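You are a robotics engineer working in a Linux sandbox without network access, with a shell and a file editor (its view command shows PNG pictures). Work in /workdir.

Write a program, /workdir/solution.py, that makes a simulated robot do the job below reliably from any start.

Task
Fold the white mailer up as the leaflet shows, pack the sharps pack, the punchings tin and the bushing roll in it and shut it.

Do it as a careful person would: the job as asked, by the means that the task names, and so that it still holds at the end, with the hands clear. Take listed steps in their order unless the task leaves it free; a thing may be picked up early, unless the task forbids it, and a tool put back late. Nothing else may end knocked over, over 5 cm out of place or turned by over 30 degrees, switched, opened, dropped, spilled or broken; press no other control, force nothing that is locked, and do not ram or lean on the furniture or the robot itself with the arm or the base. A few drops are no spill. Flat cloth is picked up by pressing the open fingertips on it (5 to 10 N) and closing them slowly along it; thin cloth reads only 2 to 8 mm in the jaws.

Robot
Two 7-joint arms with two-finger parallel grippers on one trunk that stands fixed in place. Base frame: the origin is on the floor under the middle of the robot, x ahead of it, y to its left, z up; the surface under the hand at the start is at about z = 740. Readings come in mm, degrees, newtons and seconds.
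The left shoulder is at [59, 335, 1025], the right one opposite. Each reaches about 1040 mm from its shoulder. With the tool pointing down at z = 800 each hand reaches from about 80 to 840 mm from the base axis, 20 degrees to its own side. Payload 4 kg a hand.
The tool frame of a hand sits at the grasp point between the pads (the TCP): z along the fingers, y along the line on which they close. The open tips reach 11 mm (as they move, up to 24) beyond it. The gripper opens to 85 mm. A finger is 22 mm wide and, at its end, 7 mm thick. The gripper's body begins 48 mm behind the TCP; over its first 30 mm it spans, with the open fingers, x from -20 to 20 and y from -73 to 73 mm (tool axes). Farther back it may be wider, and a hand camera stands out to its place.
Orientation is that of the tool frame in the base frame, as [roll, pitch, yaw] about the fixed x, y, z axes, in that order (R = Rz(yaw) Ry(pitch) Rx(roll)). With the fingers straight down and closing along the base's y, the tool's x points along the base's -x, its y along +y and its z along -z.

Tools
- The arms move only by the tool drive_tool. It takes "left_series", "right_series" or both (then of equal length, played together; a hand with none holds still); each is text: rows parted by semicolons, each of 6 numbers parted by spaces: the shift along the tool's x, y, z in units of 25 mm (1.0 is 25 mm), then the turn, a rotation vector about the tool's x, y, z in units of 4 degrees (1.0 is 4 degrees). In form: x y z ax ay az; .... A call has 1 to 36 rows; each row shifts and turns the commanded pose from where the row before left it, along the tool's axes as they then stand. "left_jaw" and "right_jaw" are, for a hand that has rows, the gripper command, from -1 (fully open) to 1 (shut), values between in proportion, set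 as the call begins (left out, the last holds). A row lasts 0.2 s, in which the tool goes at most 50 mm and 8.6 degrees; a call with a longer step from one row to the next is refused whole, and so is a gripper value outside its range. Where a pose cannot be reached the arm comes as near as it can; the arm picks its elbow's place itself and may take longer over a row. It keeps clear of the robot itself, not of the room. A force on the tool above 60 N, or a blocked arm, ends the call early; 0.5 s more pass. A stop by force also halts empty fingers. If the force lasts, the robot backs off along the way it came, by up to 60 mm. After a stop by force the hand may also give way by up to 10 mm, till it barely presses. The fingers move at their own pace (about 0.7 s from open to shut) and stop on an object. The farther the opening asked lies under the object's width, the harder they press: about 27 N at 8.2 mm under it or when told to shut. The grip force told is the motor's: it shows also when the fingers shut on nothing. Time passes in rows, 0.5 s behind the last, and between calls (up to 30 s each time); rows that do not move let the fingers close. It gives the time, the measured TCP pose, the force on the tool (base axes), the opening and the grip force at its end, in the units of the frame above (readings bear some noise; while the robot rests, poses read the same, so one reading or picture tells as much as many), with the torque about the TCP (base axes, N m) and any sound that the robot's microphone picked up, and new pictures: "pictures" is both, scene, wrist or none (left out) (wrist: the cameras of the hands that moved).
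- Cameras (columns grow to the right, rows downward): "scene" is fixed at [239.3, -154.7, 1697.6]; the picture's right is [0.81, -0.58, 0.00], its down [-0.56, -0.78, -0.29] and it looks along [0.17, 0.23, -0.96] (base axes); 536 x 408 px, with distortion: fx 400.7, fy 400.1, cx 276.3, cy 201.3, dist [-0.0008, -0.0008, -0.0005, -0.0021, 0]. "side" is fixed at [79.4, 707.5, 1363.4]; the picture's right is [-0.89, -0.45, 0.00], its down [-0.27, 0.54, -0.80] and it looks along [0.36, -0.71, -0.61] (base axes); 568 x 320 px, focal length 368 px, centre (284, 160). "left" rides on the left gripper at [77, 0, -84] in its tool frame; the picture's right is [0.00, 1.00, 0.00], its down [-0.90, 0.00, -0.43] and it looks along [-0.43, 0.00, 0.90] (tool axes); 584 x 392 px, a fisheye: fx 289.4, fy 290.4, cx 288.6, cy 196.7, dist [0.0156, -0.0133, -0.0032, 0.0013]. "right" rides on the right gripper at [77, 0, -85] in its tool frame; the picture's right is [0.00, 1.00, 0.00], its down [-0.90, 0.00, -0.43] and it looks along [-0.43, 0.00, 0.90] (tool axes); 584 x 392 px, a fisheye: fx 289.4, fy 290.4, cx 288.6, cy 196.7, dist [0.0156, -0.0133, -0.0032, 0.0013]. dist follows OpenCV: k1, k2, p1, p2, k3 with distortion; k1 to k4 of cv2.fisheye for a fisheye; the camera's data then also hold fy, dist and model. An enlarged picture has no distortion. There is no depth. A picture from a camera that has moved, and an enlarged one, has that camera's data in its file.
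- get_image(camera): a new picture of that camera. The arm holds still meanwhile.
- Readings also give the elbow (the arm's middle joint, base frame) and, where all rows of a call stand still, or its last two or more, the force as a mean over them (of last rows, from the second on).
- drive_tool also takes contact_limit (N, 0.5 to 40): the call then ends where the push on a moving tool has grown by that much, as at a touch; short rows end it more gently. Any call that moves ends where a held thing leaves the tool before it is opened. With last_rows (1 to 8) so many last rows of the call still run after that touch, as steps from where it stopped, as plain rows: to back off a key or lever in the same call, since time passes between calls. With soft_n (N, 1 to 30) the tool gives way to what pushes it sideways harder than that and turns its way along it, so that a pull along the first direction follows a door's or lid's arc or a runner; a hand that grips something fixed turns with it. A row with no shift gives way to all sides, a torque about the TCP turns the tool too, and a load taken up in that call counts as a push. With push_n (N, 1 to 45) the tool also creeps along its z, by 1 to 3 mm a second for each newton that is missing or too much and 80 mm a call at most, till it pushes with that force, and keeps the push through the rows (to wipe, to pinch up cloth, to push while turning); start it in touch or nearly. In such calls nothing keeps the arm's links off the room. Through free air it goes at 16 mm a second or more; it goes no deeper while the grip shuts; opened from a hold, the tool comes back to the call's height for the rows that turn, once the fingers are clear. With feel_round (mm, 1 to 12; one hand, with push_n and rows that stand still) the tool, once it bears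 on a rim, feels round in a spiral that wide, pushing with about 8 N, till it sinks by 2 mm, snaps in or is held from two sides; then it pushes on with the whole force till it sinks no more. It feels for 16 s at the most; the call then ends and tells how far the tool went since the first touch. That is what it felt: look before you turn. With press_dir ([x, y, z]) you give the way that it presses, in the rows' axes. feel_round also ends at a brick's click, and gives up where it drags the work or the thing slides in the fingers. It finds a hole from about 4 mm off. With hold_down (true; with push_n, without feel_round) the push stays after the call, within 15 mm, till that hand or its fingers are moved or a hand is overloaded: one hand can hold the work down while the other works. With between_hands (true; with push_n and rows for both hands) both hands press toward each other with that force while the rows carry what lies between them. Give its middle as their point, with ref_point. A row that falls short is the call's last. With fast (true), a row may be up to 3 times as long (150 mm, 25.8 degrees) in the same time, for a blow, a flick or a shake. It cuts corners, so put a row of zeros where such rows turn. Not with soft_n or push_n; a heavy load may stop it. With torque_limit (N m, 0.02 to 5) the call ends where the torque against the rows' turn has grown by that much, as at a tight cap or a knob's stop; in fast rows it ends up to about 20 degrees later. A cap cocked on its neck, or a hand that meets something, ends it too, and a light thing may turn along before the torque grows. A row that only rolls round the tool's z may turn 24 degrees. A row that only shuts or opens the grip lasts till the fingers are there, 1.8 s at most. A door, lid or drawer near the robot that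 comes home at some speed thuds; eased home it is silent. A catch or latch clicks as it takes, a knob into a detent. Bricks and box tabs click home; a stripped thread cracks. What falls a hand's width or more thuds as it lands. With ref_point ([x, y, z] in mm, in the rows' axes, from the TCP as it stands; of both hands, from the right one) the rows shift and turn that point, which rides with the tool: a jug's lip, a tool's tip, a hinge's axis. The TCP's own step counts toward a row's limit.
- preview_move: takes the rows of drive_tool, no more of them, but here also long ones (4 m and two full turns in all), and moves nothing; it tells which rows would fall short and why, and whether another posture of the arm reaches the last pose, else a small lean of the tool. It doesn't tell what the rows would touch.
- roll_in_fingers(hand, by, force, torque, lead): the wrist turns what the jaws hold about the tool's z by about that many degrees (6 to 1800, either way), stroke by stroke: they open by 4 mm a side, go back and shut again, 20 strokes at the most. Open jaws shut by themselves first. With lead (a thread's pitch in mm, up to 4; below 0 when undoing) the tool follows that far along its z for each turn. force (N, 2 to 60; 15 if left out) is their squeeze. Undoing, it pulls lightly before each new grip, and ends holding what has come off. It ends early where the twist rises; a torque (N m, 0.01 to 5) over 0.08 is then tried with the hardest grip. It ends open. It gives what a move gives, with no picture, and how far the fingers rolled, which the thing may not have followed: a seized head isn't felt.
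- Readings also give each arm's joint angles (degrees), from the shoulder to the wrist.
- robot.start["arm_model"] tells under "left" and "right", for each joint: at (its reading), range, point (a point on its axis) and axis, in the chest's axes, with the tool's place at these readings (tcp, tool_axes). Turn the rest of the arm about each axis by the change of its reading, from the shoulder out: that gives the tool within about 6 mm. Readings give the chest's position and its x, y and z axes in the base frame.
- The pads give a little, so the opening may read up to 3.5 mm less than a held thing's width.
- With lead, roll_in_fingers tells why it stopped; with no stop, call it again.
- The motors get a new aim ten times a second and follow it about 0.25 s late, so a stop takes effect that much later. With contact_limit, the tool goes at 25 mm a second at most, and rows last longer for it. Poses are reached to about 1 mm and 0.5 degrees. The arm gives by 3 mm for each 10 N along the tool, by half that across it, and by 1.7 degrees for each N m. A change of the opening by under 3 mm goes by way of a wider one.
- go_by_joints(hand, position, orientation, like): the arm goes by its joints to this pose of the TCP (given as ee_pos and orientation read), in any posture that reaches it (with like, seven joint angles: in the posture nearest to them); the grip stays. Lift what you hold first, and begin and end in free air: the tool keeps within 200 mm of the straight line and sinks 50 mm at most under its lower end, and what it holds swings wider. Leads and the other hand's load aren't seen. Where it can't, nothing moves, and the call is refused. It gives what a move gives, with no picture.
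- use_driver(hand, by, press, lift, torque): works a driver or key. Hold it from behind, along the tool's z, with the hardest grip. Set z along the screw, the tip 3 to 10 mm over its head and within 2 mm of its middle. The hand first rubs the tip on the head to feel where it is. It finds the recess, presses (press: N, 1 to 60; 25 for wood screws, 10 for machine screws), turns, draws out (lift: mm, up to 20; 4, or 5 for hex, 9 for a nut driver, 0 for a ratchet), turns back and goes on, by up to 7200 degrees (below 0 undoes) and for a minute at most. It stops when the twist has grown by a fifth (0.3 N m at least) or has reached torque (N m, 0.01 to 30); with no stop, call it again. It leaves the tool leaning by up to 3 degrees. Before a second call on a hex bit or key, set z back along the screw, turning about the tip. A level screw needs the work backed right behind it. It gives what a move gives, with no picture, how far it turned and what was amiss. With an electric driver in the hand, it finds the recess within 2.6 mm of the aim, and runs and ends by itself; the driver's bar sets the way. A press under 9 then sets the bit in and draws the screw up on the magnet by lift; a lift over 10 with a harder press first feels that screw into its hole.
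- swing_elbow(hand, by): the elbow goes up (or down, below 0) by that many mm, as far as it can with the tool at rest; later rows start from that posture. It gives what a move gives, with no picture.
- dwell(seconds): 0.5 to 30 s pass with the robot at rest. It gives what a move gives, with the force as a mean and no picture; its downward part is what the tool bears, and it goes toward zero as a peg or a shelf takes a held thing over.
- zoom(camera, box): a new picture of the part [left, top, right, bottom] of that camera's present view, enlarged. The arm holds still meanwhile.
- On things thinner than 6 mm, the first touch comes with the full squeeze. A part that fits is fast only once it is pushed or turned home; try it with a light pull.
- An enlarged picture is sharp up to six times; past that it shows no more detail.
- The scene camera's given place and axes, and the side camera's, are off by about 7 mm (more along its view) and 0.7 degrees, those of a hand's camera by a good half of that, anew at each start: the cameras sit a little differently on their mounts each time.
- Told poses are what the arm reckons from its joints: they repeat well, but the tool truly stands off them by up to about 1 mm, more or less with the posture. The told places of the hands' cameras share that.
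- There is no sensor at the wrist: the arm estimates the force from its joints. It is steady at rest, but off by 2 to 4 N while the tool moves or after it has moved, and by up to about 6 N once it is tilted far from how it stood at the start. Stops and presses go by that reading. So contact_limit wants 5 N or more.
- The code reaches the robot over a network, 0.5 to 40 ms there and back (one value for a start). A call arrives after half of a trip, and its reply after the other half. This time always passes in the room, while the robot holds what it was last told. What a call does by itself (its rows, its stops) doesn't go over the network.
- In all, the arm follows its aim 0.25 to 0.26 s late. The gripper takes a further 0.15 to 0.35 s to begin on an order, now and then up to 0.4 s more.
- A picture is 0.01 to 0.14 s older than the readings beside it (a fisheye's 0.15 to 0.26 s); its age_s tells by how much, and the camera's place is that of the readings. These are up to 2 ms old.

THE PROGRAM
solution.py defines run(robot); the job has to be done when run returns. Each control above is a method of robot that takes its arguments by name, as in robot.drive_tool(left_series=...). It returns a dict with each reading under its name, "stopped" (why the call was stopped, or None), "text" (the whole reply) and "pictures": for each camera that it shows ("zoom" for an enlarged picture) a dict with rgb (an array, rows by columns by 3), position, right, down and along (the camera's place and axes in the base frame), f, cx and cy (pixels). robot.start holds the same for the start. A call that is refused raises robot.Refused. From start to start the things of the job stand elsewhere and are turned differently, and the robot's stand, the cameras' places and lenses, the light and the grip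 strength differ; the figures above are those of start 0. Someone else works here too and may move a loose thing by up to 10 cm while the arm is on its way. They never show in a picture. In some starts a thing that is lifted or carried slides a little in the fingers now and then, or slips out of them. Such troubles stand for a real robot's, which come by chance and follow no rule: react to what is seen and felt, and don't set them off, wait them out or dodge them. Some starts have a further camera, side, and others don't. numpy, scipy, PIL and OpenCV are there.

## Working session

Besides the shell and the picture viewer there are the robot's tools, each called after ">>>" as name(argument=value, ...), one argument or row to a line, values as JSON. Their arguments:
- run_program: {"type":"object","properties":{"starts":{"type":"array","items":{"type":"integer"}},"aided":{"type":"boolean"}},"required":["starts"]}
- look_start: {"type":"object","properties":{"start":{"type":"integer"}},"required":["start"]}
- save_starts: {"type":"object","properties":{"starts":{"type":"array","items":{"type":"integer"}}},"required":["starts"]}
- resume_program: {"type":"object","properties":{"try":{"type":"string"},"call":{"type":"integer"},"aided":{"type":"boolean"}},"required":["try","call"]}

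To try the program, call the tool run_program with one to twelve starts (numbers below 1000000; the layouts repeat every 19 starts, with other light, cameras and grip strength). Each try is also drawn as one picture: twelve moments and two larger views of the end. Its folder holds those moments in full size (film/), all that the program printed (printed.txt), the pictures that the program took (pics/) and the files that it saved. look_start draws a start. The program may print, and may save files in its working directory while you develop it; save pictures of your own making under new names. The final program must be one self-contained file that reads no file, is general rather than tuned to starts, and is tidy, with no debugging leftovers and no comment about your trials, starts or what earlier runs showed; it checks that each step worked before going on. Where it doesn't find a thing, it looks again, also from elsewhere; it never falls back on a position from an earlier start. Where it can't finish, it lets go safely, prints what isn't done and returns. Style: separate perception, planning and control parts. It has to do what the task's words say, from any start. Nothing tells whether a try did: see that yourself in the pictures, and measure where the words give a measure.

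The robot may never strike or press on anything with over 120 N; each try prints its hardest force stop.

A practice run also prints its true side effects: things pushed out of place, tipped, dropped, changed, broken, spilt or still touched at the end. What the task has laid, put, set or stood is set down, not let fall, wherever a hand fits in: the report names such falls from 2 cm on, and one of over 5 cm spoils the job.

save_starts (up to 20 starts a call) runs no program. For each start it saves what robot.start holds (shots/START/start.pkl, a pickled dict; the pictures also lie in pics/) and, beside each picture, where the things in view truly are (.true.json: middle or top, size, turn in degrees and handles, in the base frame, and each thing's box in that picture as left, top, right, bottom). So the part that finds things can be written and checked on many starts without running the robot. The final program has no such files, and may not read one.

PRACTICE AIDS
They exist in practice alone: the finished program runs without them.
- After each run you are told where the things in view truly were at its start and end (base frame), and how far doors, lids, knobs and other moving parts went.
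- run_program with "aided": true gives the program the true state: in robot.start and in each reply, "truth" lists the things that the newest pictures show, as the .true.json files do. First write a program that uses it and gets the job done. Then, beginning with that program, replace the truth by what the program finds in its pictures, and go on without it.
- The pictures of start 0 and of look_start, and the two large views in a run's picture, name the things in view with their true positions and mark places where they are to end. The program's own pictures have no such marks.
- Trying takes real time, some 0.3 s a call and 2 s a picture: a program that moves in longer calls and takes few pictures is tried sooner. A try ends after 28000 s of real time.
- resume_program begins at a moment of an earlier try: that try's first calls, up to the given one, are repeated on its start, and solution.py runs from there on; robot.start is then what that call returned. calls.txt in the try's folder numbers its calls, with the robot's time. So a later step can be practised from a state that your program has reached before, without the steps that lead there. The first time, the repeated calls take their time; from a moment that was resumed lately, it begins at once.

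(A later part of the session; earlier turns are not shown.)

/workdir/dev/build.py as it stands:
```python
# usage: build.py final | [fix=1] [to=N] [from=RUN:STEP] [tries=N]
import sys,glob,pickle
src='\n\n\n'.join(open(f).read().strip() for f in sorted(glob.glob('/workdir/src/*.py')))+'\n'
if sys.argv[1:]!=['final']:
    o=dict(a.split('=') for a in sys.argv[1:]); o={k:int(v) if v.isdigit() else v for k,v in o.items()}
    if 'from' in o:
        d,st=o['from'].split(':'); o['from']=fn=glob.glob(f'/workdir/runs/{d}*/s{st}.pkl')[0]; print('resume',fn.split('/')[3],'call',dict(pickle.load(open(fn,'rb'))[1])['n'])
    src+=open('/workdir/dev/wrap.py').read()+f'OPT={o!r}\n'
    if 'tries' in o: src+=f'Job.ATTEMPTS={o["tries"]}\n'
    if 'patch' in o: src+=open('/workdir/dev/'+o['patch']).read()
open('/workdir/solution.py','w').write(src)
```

```bash
cd /workdir && ls && wc -l solution.py src/*.py && ls runs | tail -12
```

```text
dev
pics
runs
shots
solution.py
src
start0
  1828 solution.py
   223 src/a_geometry.py
   379 src/b_perception.py
   523 src/c_planning.py
   191 src/d_control.py
   510 src/e_job.py
  3654 total
053_start5
053_start9
054_start0
055_start0
056_start0
057_start0
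057_start1
057_start13
057_start14
057_start4
057_start5
057_start7
```

```bash
cd /workdir && python dev/build.py final && cp solution.py dev/solution_058.py && python -c "import ast;ast.parse(open('solution.py').read())" && grep -n "truth\|open(" solution.py | head
```

```text
(no output)
```

>>> run_program(
  starts=[192,193,196,198,199,200,201,202,205,206,207,208],
)

```text
start 192: the program ran to its end; ended at 842 s after 576 calls; force stops 0; side effects: none; picture: runs/059_start192/film.png
truly, at the start (base frame, mm): white mailer middle [439.0, 148.0, 741.0], turned -57.0 degrees; sharps pack middle [375.0, -113.0, 748.0], turned -76.0 degrees; white mailer inside top [442.0, 150.0, 743.0], turned -57.0 degrees; punchings tin middle [589.0, -165.0, 749.0], turned -10.0 degrees; bushing roll middle [505.0, -149.0, 748.0], turned -35.0 degrees; care kit case middle [467.0, -345.0, 754.0], turned -90.0 degrees; white mailer back wall middle [513.0, 196.0, 741.0], turned to -0.0 degrees (shut 90.0, open 0.0); white mailer right back ear middle [575.0, 98.0, 741.0], turned to 0.0 degrees (shut 90.0, open 0.0); white mailer lid middle [585.0, 243.0, 741.0], turned to -0.0 degrees (shut 90.0, open 0.0); white mailer right outer wall middle [505.0, 45.0, 741.0], turned to -0.0 degrees (shut 90.0, open 0.0); white mailer right lid wing middle [642.0, 157.0, 741.0], turned to 0.0 degrees (shut 90.0, open 0.0); white mailer left back ear middle [449.0, 293.0, 741.0], turned to 0.0 degrees (shut 90.0, open 0.0); white mailer right wall top middle [523.0, 18.0, 741.0], turned to 0.0 degrees (shut 90.0, open 0.0); white mailer right inner wall middle [540.0, -9.0, 741.0], turned to 0.0 degrees (shut 90.0, open 0.0); white mailer left lid wing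 middle [530.0, 330.0, 741.0], turned to 0.0 degrees (shut 90.0, open 0.0); white mailer left outer wall middle [372.0, 251.0, 741.0], turned to -0.0 degrees (shut 90.0, open 0.0)
truly, at the end (base frame, mm): white mailer middle [409.0, 156.0, 741.0], turned -88.0 degrees; sharps pack middle [443.0, 156.0, 751.0], turned -88.0 degrees; white mailer inside top [413.0, 156.0, 743.0], turned -88.0 degrees; punchings tin middle [391.0, 201.0, 752.0], turned 11.0 degrees; bushing roll middle [394.0, 133.0, 751.0], turned -21.0 degrees; white mailer right wall top middle [413.0, 65.0, 800.0], turned to 89.9 degrees (shut 90.0, open 0.0); white mailer left wall top middle [406.0, 246.0, 799.0], turned to 93.3 degrees (shut 90.0, open 0.0); white mailer right front ear middle [379.0, 64.0, 771.0], turned to 89.5 degrees (shut 90.0, open 0.0); white mailer right outer wall middle [413.0, 62.0, 771.0], turned to 89.5 degrees (shut 90.0, open 0.0); white mailer left outer wall middle [405.0, 249.0, 771.0], turned to 89.5 degrees (shut 90.0, open 0.0); white mailer left front ear middle [371.0, 244.0, 771.0], turned to 89.5 degrees (shut 90.0, open 0.0); white mailer right inner wall middle [413.0, 69.0, 771.0], turned to 89.4 degrees (shut 90.0, open 0.0); white mailer right lid wing middle [414.0, 75.0, 778.0], turned to 93.7 degrees (shut 90.0, open 0.0); white mailer left inner wall middle [406.0, 242.0, 771.0], turned to 86.0 degrees (shut 90.0, open 0.0); white mailer left lid wing middle [408.0, 236.0, 778.0], turned to 93.9 degrees (shut 90.0, open 0.0); white mailer left back ear middle [439.0, 247.0, 770.0], turned to 89.5 degrees (shut 90.0, open 0.0)
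truly, parts that move: white mailer back wall turns from 90 (shut) to 0 (open) degrees: -0 at the start, -0 to 153.7 on the way, 89 at the end; white mailer right back ear turns from 90 (shut) to 0 (open) degrees: 0 at the start, -54.6 to 156 on the way, 89.5 at the end; white mailer lid turns from 90 (shut) to 0 (open) degrees: -0 at the start, -59.6 to 91.7 on the way, 91.7 at the end; white mailer right outer wall turns from 90 (shut) to 0 (open) degrees: -0 at the start, -0 to 90.5 on the way, 89.5 at the end; white mailer right lid wing turns from 90 (shut) to 0 (open) degrees: 0 at the start, 0 to 161.1 on the way, 93.7 at the end; white mailer left back ear turns from 90 (shut) to 0 (open) degrees: 0 at the start, -28.1 to 158.4 on the way, 89.5 at the end; white mailer right wall top turns from 90 (shut) to 0 (open) degrees: 0 at the start, -1.5 to 99.2 on the way, 89.9 at the end; white mailer right inner wall turns from 90 (shut) to 0 (open) degrees: 0 at the start, 0 to 108.5 on the way, 89.4 at the end
The mailer is folded, packed and shut.

start 193: the program ran to its end; ended at 833 s after 563 calls; force stops 0; side effects: none; picture: runs/059_start193/film.png
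truly, at the start (base frame, mm): white mailer middle [359.0, 158.0, 741.0], turned -96.0 degrees; sharps pack middle [562.0, -74.0, 748.0], turned -122.0 degrees; white mailer inside top [363.0, 158.0, 743.0], turned -96.0 degrees; punchings tin middle [422.0, -135.0, 749.0], turned 168.0 degrees; bushing roll middle [316.0, -161.0, 748.0], turned -175.0 degrees; care kit case middle [417.0, -345.0, 754.0], turned -90.0 degrees; white mailer back wall middle [446.0, 148.0, 741.0], turned to -0.0 degrees (shut 90.0, open 0.0); white mailer left back ear middle [458.0, 264.0, 741.0], turned to 0.0 degrees (shut 90.0, open 0.0); white mailer lid middle [532.0, 139.0, 741.0], turned to -0.0 degrees (shut 90.0, open 0.0); white mailer left outer wall middle [372.0, 280.0, 741.0], turned to -0.0 degrees (shut 90.0, open 0.0); white mailer left lid wing middle [545.0, 241.0, 741.0], turned to 0.0 degrees (shut 90.0, open 0.0); white mailer right back ear middle [432.0, 33.0, 741.0], turned to 0.0 degrees (shut 90.0, open 0.0); white mailer left wall top middle [376.0, 312.0, 741.0], turned to 0.0 degrees (shut 90.0, open 0.0); white mailer front wall middle [271.0, 168.0, 741.0], turned to 0.0 degrees (shut 90.0, open 0.0); white mailer right outer wall middle [345.0, 37.0, 741.0], turned to -0.0 degrees (shut 90.0, open 0.0); white mailer right lid wing middle [522.0, 36.0, 741.0], turned to 0.0 degrees (shut 90.0, open 0.0)
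truly, at the end (base frame, mm): white mailer middle [383.0, 147.0, 741.0], turned -89.0 degrees; sharps pack middle [413.0, 150.0, 751.0], turned -90.0 degrees; white mailer inside top [387.0, 147.0, 743.0], turned -89.0 degrees; punchings tin middle [367.0, 194.0, 752.0], turned 174.0 degrees; bushing roll middle [367.0, 124.0, 751.0], turned -172.0 degrees; white mailer right wall top middle [385.0, 57.0, 800.0], turned to 88.7 degrees (shut 90.0, open 0.0); white mailer left wall top middle [382.0, 238.0, 800.0], turned to 90.0 degrees (shut 90.0, open 0.0); white mailer right front ear middle [351.0, 57.0, 770.0], turned to 89.5 degrees (shut 90.0, open 0.0); white mailer right outer wall middle [385.0, 54.0, 771.0], turned to 89.5 degrees (shut 90.0, open 0.0); white mailer left outer wall middle [382.0, 241.0, 771.0], turned to 89.5 degrees (shut 90.0, open 0.0); white mailer left front ear middle [349.0, 237.0, 770.0], turned to 89.5 degrees (shut 90.0, open 0.0); white mailer right inner wall middle [385.0, 61.0, 771.0], turned to 90.6 degrees (shut 90.0, open 0.0); white mailer right lid wing middle [384.0, 67.0, 776.0], turned to 94.7 degrees (shut 90.0, open 0.0); white mailer left inner wall middle [382.0, 234.0, 771.0], turned to 89.3 degrees (shut 90.0, open 0.0); white mailer left lid wing middle [382.0, 228.0, 776.0], turned to 94.0 degrees (shut 90.0, open 0.0); white mailer right back ear middle [417.0, 58.0, 769.0], turned to 89.5 degrees (shut 90.0, open 0.0)
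truly, parts that move: white mailer back wall turns from 90 (shut) to 0 (open) degrees: -0 at the start, -0 to 157.8 on the way, 91.3 at the end; white mailer left back ear turns from 90 (shut) to 0 (open) degrees: 0 at the start, -37.4 to 156.1 on the way, 89.5 at the end; white mailer lid turns from 90 (shut) to 0 (open) degrees: -0 at the start, -64.9 to 90.5 on the way, 90.5 at the end; white mailer left outer wall turns from 90 (shut) to 0 (open) degrees: -0 at the start, -0 to 90.5 on the way, 89.5 at the end; white mailer left lid wing turns from 90 (shut) to 0 (open) degrees: 0 at the start, 0 to 161.7 on the way, 94 at the end; white mailer right back ear turns from 90 (shut) to 0 (open) degrees: 0 at the start, -68.3 to 157.4 on the way, 89.5 at the end; white mailer left wall top turns from 90 (shut) to 0 (open) degrees: 0 at the start, -0.6 to 99.4 on the way, 90 at the end; white mailer front wall turns from 90 (shut) to 0 (open) degrees: 0 at the start, 0 to 151 on the way, 89 at the end
The mailer is folded, packed and shut.

start 196: the program ran to its end; ended at 818 s after 564 calls; force stops 0; side effects: none; picture: runs/059_start196/film.png
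truly, at the start (base frame, mm): white mailer middle [445.0, 15.0, 741.0], turned -83.0 degrees; sharps pack middle [455.0, -265.0, 748.0], turned -119.0 degrees; white mailer inside top [449.0, 15.0, 743.0], turned -83.0 degrees; punchings tin middle [337.0, -214.0, 749.0], turned -16.0 degrees; bushing roll middle [562.0, -224.0, 748.0], turned 79.0 degrees; white mailer left back ear middle [518.0, 140.0, 741.0], turned to 0.0 degrees (shut 90.0, open 0.0); white mailer left lid wing middle [608.0, 137.0, 741.0], turned to 0.0 degrees (shut 90.0, open 0.0); white mailer left outer wall middle [431.0, 136.0, 741.0], turned to -0.0 degrees (shut 90.0, open 0.0); white mailer left wall top middle [428.0, 169.0, 741.0], turned to 0.0 degrees (shut 90.0, open 0.0); white mailer back wall middle [533.0, 25.0, 741.0], turned to -0.0 degrees (shut 90.0, open 0.0); white mailer left inner wall middle [424.0, 200.0, 741.0], turned to 0.0 degrees (shut 90.0, open 0.0); white mailer lid middle [619.0, 35.0, 741.0], turned to -0.0 degrees (shut 90.0, open 0.0); white mailer left front ear middle [346.0, 120.0, 741.0], turned to -0.0 degrees (shut 90.0, open 0.0); white mailer tuck flap middle [701.0, 44.0, 741.0], turned to -0.0 degrees (shut 90.0, open 0.0); care kit case middle [517.0, -445.0, 754.0], turned -90.0 degrees; white mailer front wall middle [358.0, 5.0, 741.0], turned to 0.0 degrees (shut 90.0, open 0.0)
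truly, at the end (base frame, mm): white mailer middle [430.0, 49.0, 741.0], turned -88.0 degrees; sharps pack middle [463.0, 49.0, 751.0], turned -87.0 degrees; white mailer inside top [434.0, 49.0, 743.0], turned -88.0 degrees; punchings tin middle [410.0, 94.0, 752.0], turned -2.0 degrees; bushing roll middle [415.0, 26.0, 751.0], turned 103.0 degrees; white mailer right wall top middle [433.0, -41.0, 800.0], turned to 90.1 degrees (shut 90.0, open 0.0); white mailer left wall top middle [427.0, 139.0, 799.0], turned to 92.2 degrees (shut 90.0, open 0.0); white mailer right front ear middle [400.0, -42.0, 769.0], turned to 89.5 degrees (shut 90.0, open 0.0); white mailer right outer wall middle [433.0, -45.0, 771.0], turned to 89.5 degrees (shut 90.0, open 0.0); white mailer left outer wall middle [427.0, 142.0, 771.0], turned to 89.5 degrees (shut 90.0, open 0.0); white mailer left front ear middle [394.0, 138.0, 769.0], turned to 89.5 degrees (shut 90.0, open 0.0); white mailer right inner wall middle [433.0, -37.0, 771.0], turned to 89.1 degrees (shut 90.0, open 0.0); white mailer right lid wing middle [434.0, -31.0, 776.0], turned to 95.2 degrees (shut 90.0, open 0.0); white mailer left inner wall middle [427.0, 135.0, 771.0], turned to 87.0 degrees (shut 90.0, open 0.0); white mailer left lid wing middle [429.0, 129.0, 776.0], turned to 95.3 degrees (shut 90.0, open 0.0); white mailer left back ear middle [460.0, 140.0, 770.0], turned to 89.5 degrees (shut 90.0, open 0.0)
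truly, parts that move: white mailer left back ear turns from 90 (shut) to 0 (open) degrees: 0 at the start, -38.6 to 154.6 on the way, 89.5 at the end; white mailer left lid wing turns from 90 (shut) to 0 (open) degrees: 0 at the start, 0 to 163.8 on the way, 95.3 at the end; white mailer left outer wall turns from 90 (shut) to 0 (open) degrees: -0 at the start, -0 to 90.5 on the way, 89.5 at the end; white mailer left wall top turns from 90 (shut) to 0 (open) degrees: 0 at the start, 0 to 99.7 on the way, 92.2 at the end; white mailer back wall turns from 90 (shut) to 0 (open) degrees: -0 at the start, -0 to 158.4 on the way, 89.2 at the end; white mailer left inner wall turns from 90 (shut) to 0 (open) degrees: 0 at the start, 0 to 109 on the way, 87 at the end; white mailer lid turns from 90 (shut) to 0 (open) degrees: -0 at the start, -65.8 to 93 on the way, 93 at the end; white mailer left front ear turns from 90 (shut) to 0 (open) degrees: -0 at the start, -50.1 to 155.1 on the way, 89.5 at the end
Could not pack the sharps pack: it slipped out of the fingers
The mailer is folded, packed and shut.

start 198: the program ran to its end; ended at 879 s after 613 calls; force stops 0; side effects: none; picture: runs/059_start198/film.png
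truly, at the start (base frame, mm): white mailer middle [360.0, 107.0, 741.0], turned -103.0 degrees; sharps pack middle [584.0, -197.0, 748.0], turned 155.0 degrees; white mailer inside top [364.0, 106.0, 743.0], turned -103.0 degrees; punchings tin middle [461.0, -174.0, 749.0], turned 123.0 degrees; bushing roll middle [331.0, -191.0, 748.0], turned 127.0 degrees; white mailer left lid wing middle [555.0, 168.0, 741.0], turned to 0.0 degrees (shut 90.0, open 0.0); white mailer lid middle [530.0, 67.0, 741.0], turned to -0.0 degrees (shut 90.0, open 0.0); white mailer left back ear middle [471.0, 200.0, 741.0], turned to 0.0 degrees (shut 90.0, open 0.0); white mailer back wall middle [446.0, 87.0, 741.0], turned to -0.0 degrees (shut 90.0, open 0.0); white mailer tuck flap middle [611.0, 49.0, 741.0], turned to -0.0 degrees (shut 90.0, open 0.0); white mailer left outer wall middle [388.0, 226.0, 741.0], turned to -0.0 degrees (shut 90.0, open 0.0); white mailer right lid wing middle [508.0, -33.0, 741.0], turned to 0.0 degrees (shut 90.0, open 0.0); white mailer left wall top middle [396.0, 258.0, 741.0], turned to 0.0 degrees (shut 90.0, open 0.0); white mailer left inner wall middle [403.0, 289.0, 741.0], turned to 0.0 degrees (shut 90.0, open 0.0); white mailer right back ear middle [419.0, -26.0, 741.0], turned to 0.0 degrees (shut 90.0, open 0.0); leaflet middle [812.0, 112.0, 873.0], turned -87.0 degrees
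truly, at the end (base frame, mm): white mailer middle [400.0, 103.0, 741.0], turned -91.0 degrees; sharps pack middle [433.0, 101.0, 751.0], turned -91.0 degrees; white mailer inside top [404.0, 103.0, 743.0], turned -91.0 degrees; punchings tin middle [384.0, 149.0, 752.0], turned 26.0 degrees; bushing roll middle [383.0, 81.0, 751.0], turned 134.0 degrees; white mailer right wall top middle [399.0, 13.0, 800.0], turned to 88.8 degrees (shut 90.0, open 0.0); white mailer left wall top middle [402.0, 194.0, 799.0], turned to 93.3 degrees (shut 90.0, open 0.0); white mailer right outer wall middle [399.0, 10.0, 771.0], turned to 89.5 degrees (shut 90.0, open 0.0); white mailer right front ear middle [365.0, 14.0, 770.0], turned to 89.5 degrees (shut 90.0, open 0.0); white mailer left front ear middle [368.0, 194.0, 770.0], turned to 89.5 degrees (shut 90.0, open 0.0); white mailer left outer wall middle [402.0, 197.0, 771.0], turned to 89.5 degrees (shut 90.0, open 0.0); white mailer right inner wall middle [399.0, 17.0, 771.0], turned to 90.5 degrees (shut 90.0, open 0.0); white mailer right lid wing middle [398.0, 23.0, 777.0], turned to 93.5 degrees (shut 90.0, open 0.0); white mailer left inner wall middle [402.0, 190.0, 771.0], turned to 86.0 degrees (shut 90.0, open 0.0); white mailer left lid wing middle [401.0, 184.0, 777.0], turned to 93.5 degrees (shut 90.0, open 0.0); white mailer right back ear middle [431.0, 13.0, 769.0], turned to 89.5 degrees (shut 90.0, open 0.0)
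truly, parts that move: white mailer left lid wing turns from 90 (shut) to 0 (open) degrees: 0 at the start, 0 to 160.7 on the way, 93.5 at the end; white mailer lid turns from 90 (shut) to 0 (open) degrees: -0 at the start, -65.6 to 90 on the way, 89.9 at the end; white mailer left back ear turns from 90 (shut) to 0 (open) degrees: 0 at the start, -38.3 to 158.9 on the way, 89.5 at the end; white mailer back wall turns from 90 (shut) to 0 (open) degrees: -0 at the start, -0 to 158.2 on the way, 91.3 at the end; white mailer tuck flap turns from 90 (shut) to 0 (open) degrees: -0 at the start, -0.8 to 107.5 on the way, 89.6 at the end; white mailer left outer wall turns from 90 (shut) to 0 (open) degrees: -0 at the start, -0 to 90.5 on the way, 89.5 at the end; white mailer right lid wing turns from 90 (shut) to 0 (open) degrees: 0 at the start, -0.4 to 160.6 on the way, 93.5 at the end; white mailer left wall top turns from 90 (shut) to 0 (open) degrees: 0 at the start, -1.3 to 99.8 on the way, 93.3 at the end
Could not pack the sharps pack: it slipped out of the fingers
The mailer is folded, packed and shut.

start 199: the program ran to its end; ended at 882 s after 588 calls; force stops 0; side effects: none; picture: runs/059_start199/film.png
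truly, at the start (base frame, mm): white mailer middle [474.0, 165.0, 741.0], turned 17.0 degrees; sharps pack middle [455.0, -66.0, 748.0], turned 65.0 degrees; white mailer inside top [473.0, 169.0, 743.0], turned 17.0 degrees; punchings tin middle [327.0, -44.0, 749.0], turned -98.0 degrees; bushing roll middle [355.0, -129.0, 748.0], turned 38.0 degrees; care kit case middle [467.0, -295.0, 754.0], turned -90.0 degrees; white mailer back wall middle [448.0, 249.0, 741.0], turned to -0.0 degrees (shut 90.0, open 0.0); white mailer right back ear middle [560.0, 282.0, 741.0], turned to 0.0 degrees (shut 90.0, open 0.0); white mailer right outer wall middle [591.0, 201.0, 741.0], turned to -0.0 degrees (shut 90.0, open 0.0); white mailer right wall top middle [622.0, 210.0, 741.0], turned to 0.0 degrees (shut 90.0, open 0.0); white mailer lid middle [423.0, 332.0, 741.0], turned to -0.0 degrees (shut 90.0, open 0.0); white mailer right lid wing middle [521.0, 363.0, 741.0], turned to 0.0 degrees (shut 90.0, open 0.0); white mailer front wall middle [500.0, 81.0, 741.0], turned to 0.0 degrees (shut 90.0, open 0.0); white mailer right inner wall middle [653.0, 220.0, 741.0], turned to 0.0 degrees (shut 90.0, open 0.0); white mailer right front ear middle [611.0, 116.0, 741.0], turned to -0.0 degrees (shut 90.0, open 0.0); white mailer left back ear middle [338.0, 214.0, 741.0], turned to 0.0 degrees (shut 90.0, open 0.0)
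truly, at the end (base frame, mm): white mailer middle [408.0, 174.0, 741.0], turned -90.0 degrees; sharps pack middle [439.0, 172.0, 751.0], turned 90.0 degrees; white mailer inside top [412.0, 174.0, 743.0], turned -90.0 degrees; punchings tin middle [392.0, 221.0, 752.0], turned -115.0 degrees; bushing roll middle [391.0, 150.0, 751.0], turned 38.0 degrees; white mailer right wall top middle [407.0, 83.0, 800.0], turned to 89.8 degrees (shut 90.0, open 0.0); white mailer left wall top middle [408.0, 264.0, 799.0], turned to 92.8 degrees (shut 90.0, open 0.0); white mailer right front ear middle [373.0, 84.0, 770.0], turned to 89.5 degrees (shut 90.0, open 0.0); white mailer right outer wall middle [407.0, 80.0, 771.0], turned to 89.5 degrees (shut 90.0, open 0.0); white mailer left front ear middle [374.0, 264.0, 770.0], turned to 89.5 degrees (shut 90.0, open 0.0); white mailer left outer wall middle [408.0, 267.0, 771.0], turned to 89.5 degrees (shut 90.0, open 0.0); white mailer right inner wall middle [407.0, 87.0, 771.0], turned to 89.5 degrees (shut 90.0, open 0.0); white mailer right lid wing middle [410.0, 93.0, 776.0], turned to 93.7 degrees (shut 90.0, open 0.0); white mailer left inner wall middle [408.0, 260.0, 771.0], turned to 86.5 degrees (shut 90.0, open 0.0); white mailer left lid wing middle [410.0, 254.0, 776.0], turned to 93.6 degrees (shut 90.0, open 0.0); white mailer right back ear middle [441.0, 83.0, 770.0], turned to 89.5 degrees (shut 90.0, open 0.0)
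truly, parts that move: white mailer back wall turns from 90 (shut) to 0 (open) degrees: -0 at the start, -0 to 156.1 on the way, 88.8 at the end; white mailer right back ear turns from 90 (shut) to 0 (open) degrees: 0 at the start, -62.5 to 157.3 on the way, 89.5 at the end; white mailer right outer wall turns from 90 (shut) to 0 (open) degrees: -0 at the start, -0 to 90.5 on the way, 89.5 at the end; white mailer right wall top turns from 90 (shut) to 0 (open) degrees: 0 at the start, -1.2 to 99.3 on the way, 89.8 at the end; white mailer lid turns from 90 (shut) to 0 (open) degrees: -0 at the start, -62.8 to 92.9 on the way, 92.9 at the end; white mailer right lid wing turns from 90 (shut) to 0 (open) degrees: 0 at the start, 0 to 160.9 on the way, 93.7 at the end; white mailer front wall turns from 90 (shut) to 0 (open) degrees: 0 at the start, 0 to 147.9 on the way, 87.3 at the end; white mailer right inner wall turns from 90 (shut) to 0 (open) degrees: 0 at the start, 0 to 109 on the way, 89.5 at the end
The mailer is folded, packed and shut.

start 200: the program ran to its end; ended at 820 s after 568 calls; force stops 0; side effects: none; picture: runs/059_start200/film.png
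truly, at the start (base frame, mm): white mailer middle [482.0, 26.0, 741.0], turned -81.0 degrees; sharps pack middle [668.0, -239.0, 748.0], turned -158.0 degrees; white mailer inside top [486.0, 27.0, 743.0], turned -81.0 degrees; punchings tin middle [369.0, -191.0, 749.0], turned 174.0 degrees; bushing roll middle [652.0, -148.0, 748.0], turned 136.0 degrees; white mailer back wall middle [570.0, 40.0, 741.0], turned to -0.0 degrees (shut 90.0, open 0.0); white mailer left back ear middle [550.0, 154.0, 741.0], turned to 0.0 degrees (shut 90.0, open 0.0); white mailer left outer wall middle [464.0, 147.0, 741.0], turned to -0.0 degrees (shut 90.0, open 0.0); white mailer left wall top middle [459.0, 179.0, 741.0], turned to 0.0 degrees (shut 90.0, open 0.0); white mailer lid middle [655.0, 53.0, 741.0], turned to -0.0 degrees (shut 90.0, open 0.0); white mailer left lid wing middle [640.0, 156.0, 741.0], turned to 0.0 degrees (shut 90.0, open 0.0); white mailer left inner wall middle [454.0, 211.0, 741.0], turned to 0.0 degrees (shut 90.0, open 0.0); white mailer front wall middle [396.0, 13.0, 741.0], turned to 0.0 degrees (shut 90.0, open 0.0); white mailer left front ear middle [379.0, 128.0, 741.0], turned to -0.0 degrees (shut 90.0, open 0.0); white mailer right back ear middle [586.0, -75.0, 741.0], turned to 0.0 degrees (shut 90.0, open 0.0); white mailer right outer wall middle [501.0, -95.0, 741.0], turned to -0.0 degrees (shut 90.0, open 0.0)
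truly, at the end (base frame, mm): white mailer middle [430.0, 98.0, 741.0], turned -89.0 degrees; sharps pack middle [460.0, 99.0, 751.0], turned -89.0 degrees; white mailer inside top [434.0, 98.0, 743.0], turned -89.0 degrees; punchings tin middle [414.0, 144.0, 752.0], turned -174.0 degrees; bushing roll middle [413.0, 75.0, 751.0], turned 154.0 degrees; white mailer right wall top middle [432.0, 8.0, 800.0], turned to 89.9 degrees (shut 90.0, open 0.0); white mailer left wall top middle [429.0, 188.0, 799.0], turned to 92.6 degrees (shut 90.0, open 0.0); white mailer right front ear middle [399.0, 8.0, 770.0], turned to 89.5 degrees (shut 90.0, open 0.0); white mailer right outer wall middle [432.0, 5.0, 771.0], turned to 89.5 degrees (shut 90.0, open 0.0); white mailer left outer wall middle [429.0, 192.0, 771.0], turned to 89.5 degrees (shut 90.0, open 0.0); white mailer right inner wall middle [432.0, 12.0, 771.0], turned to 89.4 degrees (shut 90.0, open 0.0); white mailer left front ear middle [396.0, 188.0, 770.0], turned to 89.5 degrees (shut 90.0, open 0.0); white mailer right lid wing middle [431.0, 18.0, 776.0], turned to 95.6 degrees (shut 90.0, open 0.0); white mailer left inner wall middle [429.0, 185.0, 771.0], turned to 86.7 degrees (shut 90.0, open 0.0); white mailer left lid wing middle [429.0, 178.0, 776.0], turned to 95.3 degrees (shut 90.0, open 0.0); white mailer left back ear middle [461.0, 189.0, 769.0], turned to 89.5 degrees (shut 90.0, open 0.0)
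truly, parts that move: white mailer back wall turns from 90 (shut) to 0 (open) degrees: -0 at the start, -0 to 158.2 on the way, 91.3 at the end; white mailer left back ear turns from 90 (shut) to 0 (open) degrees: 0 at the start, -38.3 to 155.7 on the way, 89.5 at the end; white mailer left outer wall turns from 90 (shut) to 0 (open) degrees: -0 at the start, -0 to 90.5 on the way, 89.5 at the end; white mailer left wall top turns from 90 (shut) to 0 (open) degrees: 0 at the start, -1.7 to 99.9 on the way, 92.6 at the end; white mailer lid turns from 90 (shut) to 0 (open) degrees: -0 at the start, -65.4 to 90.6 on the way, 90.6 at the end; white mailer left lid wing turns from 90 (shut) to 0 (open) degrees: 0 at the start, 0 to 163.8 on the way, 95.3 at the end; white mailer left inner wall turns from 90 (shut) to 0 (open) degrees: 0 at the start, 0 to 110.3 on the way, 86.7 at the end; white mailer front wall turns from 90 (shut) to 0 (open) degrees: 0 at the start, 0 to 151.6 on the way, 89 at the end
Could not pack the sharps pack: it slipped out of the fingers
The mailer is folded, packed and shut.

start 201: the program ran to its end; ended at 795 s after 547 calls; force stops 0; side effects: none; picture: runs/059_start201/film.png
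truly, at the start (base frame, mm): white mailer middle [402.0, 73.0, 741.0], turned -73.0 degrees; sharps pack middle [559.0, -151.0, 748.0], turned -101.0 degrees; white mailer inside top [405.0, 74.0, 743.0], turned -73.0 degrees; punchings tin middle [357.0, -168.0, 749.0], turned -164.0 degrees; bushing roll middle [642.0, -177.0, 748.0], turned -127.0 degrees; care kit case middle [467.0, -345.0, 754.0], turned -90.0 degrees; white mailer right inner wall middle [457.0, -105.0, 741.0], turned to 0.0 degrees (shut 90.0, open 0.0); white mailer right wall top middle [447.0, -75.0, 741.0], turned to 0.0 degrees (shut 90.0, open 0.0); white mailer back wall middle [486.0, 99.0, 741.0], turned to -0.0 degrees (shut 90.0, open 0.0); white mailer right outer wall middle [438.0, -44.0, 741.0], turned to -0.0 degrees (shut 90.0, open 0.0); white mailer left back ear middle [450.0, 210.0, 741.0], turned to 0.0 degrees (shut 90.0, open 0.0); white mailer lid middle [568.0, 125.0, 741.0], turned to -0.0 degrees (shut 90.0, open 0.0); white mailer right back ear middle [519.0, -12.0, 741.0], turned to 0.0 degrees (shut 90.0, open 0.0); white mailer left outer wall middle [365.0, 190.0, 741.0], turned to -0.0 degrees (shut 90.0, open 0.0); white mailer right front ear middle [353.0, -63.0, 741.0], turned to -0.0 degrees (shut 90.0, open 0.0); white mailer front wall middle [318.0, 47.0, 741.0], turned to 0.0 degrees (shut 90.0, open 0.0)
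truly, at the end (base frame, mm): white mailer middle [405.0, 115.0, 741.0], turned -89.0 degrees; sharps pack middle [435.0, 115.0, 751.0], turned -89.0 degrees; white mailer inside top [409.0, 116.0, 743.0], turned -89.0 degrees; punchings tin middle [387.0, 163.0, 752.0], turned -157.0 degrees; bushing roll middle [388.0, 93.0, 751.0], turned -106.0 degrees; white mailer right wall top middle [406.0, 25.0, 799.0], turned to 91.4 degrees (shut 90.0, open 0.0); white mailer left wall top middle [404.0, 206.0, 800.0], turned to 90.1 degrees (shut 90.0, open 0.0); white mailer right front ear middle [372.0, 25.0, 770.0], turned to 89.5 degrees (shut 90.0, open 0.0); white mailer right outer wall middle [406.0, 22.0, 771.0], turned to 89.5 degrees (shut 90.0, open 0.0); white mailer left outer wall middle [404.0, 209.0, 771.0], turned to 89.5 degrees (shut 90.0, open 0.0); white mailer left front ear middle [369.0, 205.0, 770.0], turned to 89.5 degrees (shut 90.0, open 0.0); white mailer right inner wall middle [406.0, 29.0, 771.0], turned to 87.9 degrees (shut 90.0, open 0.0); white mailer right lid wing middle [405.0, 36.0, 777.0], turned to 95.7 degrees (shut 90.0, open 0.0); white mailer left inner wall middle [404.0, 202.0, 771.0], turned to 89.2 degrees (shut 90.0, open 0.0); white mailer left lid wing middle [403.0, 195.0, 777.0], turned to 95.9 degrees (shut 90.0, open 0.0); white mailer right back ear middle [438.0, 26.0, 769.0], turned to 89.5 degrees (shut 90.0, open 0.0)
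truly, parts that move: white mailer right inner wall turns from 90 (shut) to 0 (open) degrees: 0 at the start, 0 to 108.8 on the way, 87.9 at the end; white mailer right wall top turns from 90 (shut) to 0 (open) degrees: 0 at the start, -0.9 to 99.6 on the way, 91.4 at the end; white mailer back wall turns from 90 (shut) to 0 (open) degrees: -0 at the start, -0 to 158.9 on the way, 91.3 at the end; white mailer right outer wall turns from 90 (shut) to 0 (open) degrees: -0 at the start, -0 to 90.5 on the way, 89.5 at the end; white mailer left back ear turns from 90 (shut) to 0 (open) degrees: 0 at the start, -39.7 to 156 on the way, 89.5 at the end; white mailer lid turns from 90 (shut) to 0 (open) degrees: -0 at the start, -66.1 to 90.2 on the way, 90.1 at the end; white mailer right back ear turns from 90 (shut) to 0 (open) degrees: 0 at the start, -71.7 to 160.1 on the way, 89.5 at the end; white mailer left outer wall turns from 90 (shut) to 0 (open) degrees: -0 at the start, -0 to 90.4 on the way, 89.5 at the end
The mailer is folded, packed and shut.

start 202: the program did not end by itself; ended at 33015 s after 46246 calls; force stops 0; side effects: none; picture: runs/059_start202/film.png
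truly, at the start (base frame, mm): white mailer middle [359.0, 120.0, 741.0], turned -109.0 degrees; sharps pack middle [478.0, -191.0, 748.0], turned -65.0 degrees; white mailer inside top [363.0, 119.0, 743.0], turned -109.0 degrees; punchings tin middle [273.0, -175.0, 749.0], turned -165.0 degrees; bushing roll middle [564.0, -161.0, 748.0], turned -14.0 degrees; white mailer left lid wing middle [559.0, 161.0, 741.0], turned to 0.0 degrees (shut 90.0, open 0.0); white mailer left back ear middle [478.0, 202.0, 741.0], turned to 0.0 degrees (shut 90.0, open 0.0); white mailer lid middle [524.0, 64.0, 741.0], turned to -0.0 degrees (shut 90.0, open 0.0); white mailer back wall middle [443.0, 92.0, 741.0], turned to -0.0 degrees (shut 90.0, open 0.0); white mailer tuck flap middle [603.0, 37.0, 741.0], turned to -0.0 degrees (shut 90.0, open 0.0); white mailer left outer wall middle [398.0, 236.0, 741.0], turned to -0.0 degrees (shut 90.0, open 0.0); leaflet middle [777.0, 83.0, 873.0], turned -88.0 degrees; white mailer left wall top middle [409.0, 267.0, 741.0], turned to 0.0 degrees (shut 90.0, open 0.0); white mailer left inner wall middle [419.0, 297.0, 741.0], turned to 0.0 degrees (shut 90.0, open 0.0); white mailer right lid wing middle [492.0, -34.0, 741.0], turned to 0.0 degrees (shut 90.0, open 0.0); white mailer right back ear middle [404.0, -18.0, 741.0], turned to 0.0 degrees (shut 90.0, open 0.0)
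truly, at the end (base frame, mm): white mailer middle [381.0, 100.0, 741.0], turned -91.0 degrees; sharps pack middle [381.0, 99.0, 751.0], turned -91.0 degrees; white mailer inside top [385.0, 100.0, 743.0], turned -91.0 degrees; punchings tin middle [273.0, -175.0, 749.0], turned -165.0 degrees; bushing roll middle [564.0, -161.0, 748.0], turned -14.0 degrees; white mailer left wall top middle [383.0, 190.0, 799.0], turned to 91.1 degrees (shut 90.0, open 0.0); white mailer left lid wing middle [460.0, 178.0, 860.0], turned to 95.5 degrees (shut 90.0, open 0.0); white mailer left outer wall middle [383.0, 193.0, 771.0], turned to 89.5 degrees (shut 90.0, open 0.0); white mailer left inner wall middle [383.0, 186.0, 771.0], turned to 88.2 degrees (shut 90.0, open 0.0); white mailer left front ear middle [348.0, 190.0, 771.0], turned to 89.5 degrees (shut 90.0, open 0.0); white mailer left back ear middle [418.0, 189.0, 771.0], turned to 89.5 degrees (shut 90.0, open 0.0); white mailer right wall top middle [380.0, 9.0, 799.0], turned to 92.1 degrees (shut 90.0, open 0.0); white mailer right outer wall middle [380.0, 6.0, 771.0], turned to 89.5 degrees (shut 90.0, open 0.0); white mailer right front ear middle [346.0, 10.0, 771.0], turned to 89.5 degrees (shut 90.0, open 0.0); white mailer right inner wall middle [380.0, 13.0, 771.0], turned to 87.2 degrees (shut 90.0, open 0.0); white mailer right back ear middle [415.0, 9.0, 771.0], turned to 89.5 degrees (shut 90.0, open 0.0)
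truly, parts that move: white mailer left lid wing turns from 90 (shut) to 0 (open) degrees: 0 at the start, 0 to 164 on the way, 95.5 at the end; white mailer left back ear turns from 90 (shut) to 0 (open) degrees: 0 at the start, -33.6 to 155.9 on the way, 89.5 at the end; white mailer lid turns from 90 (shut) to 0 (open) degrees: -0 at the start, -62.8 to -0 on the way, -28.7 at the end; white mailer back wall turns from 90 (shut) to 0 (open) degrees: -0 at the start, -0 to 156.1 on the way, 85.8 at the end; white mailer tuck flap turns from 90 (shut) to 0 (open) degrees: -0 at the start, -0 to 47.8 on the way, 47.6 at the end; white mailer left outer wall turns from 90 (shut) to 0 (open) degrees: -0 at the start, -0 to 90.4 on the way, 89.5 at the end; white mailer left wall top turns from 90 (shut) to 0 (open) degrees: 0 at the start, -1.7 to 99.1 on the way, 91.1 at the end; white mailer left inner wall turns from 90 (shut) to 0 (open) degrees: 0 at the start, 0 to 109.7 on the way, 88.2 at the end

start 205: the program ran to its end; ended at 853 s after 574 calls; force stops 0; side effects: none; picture: runs/059_start205/film.png
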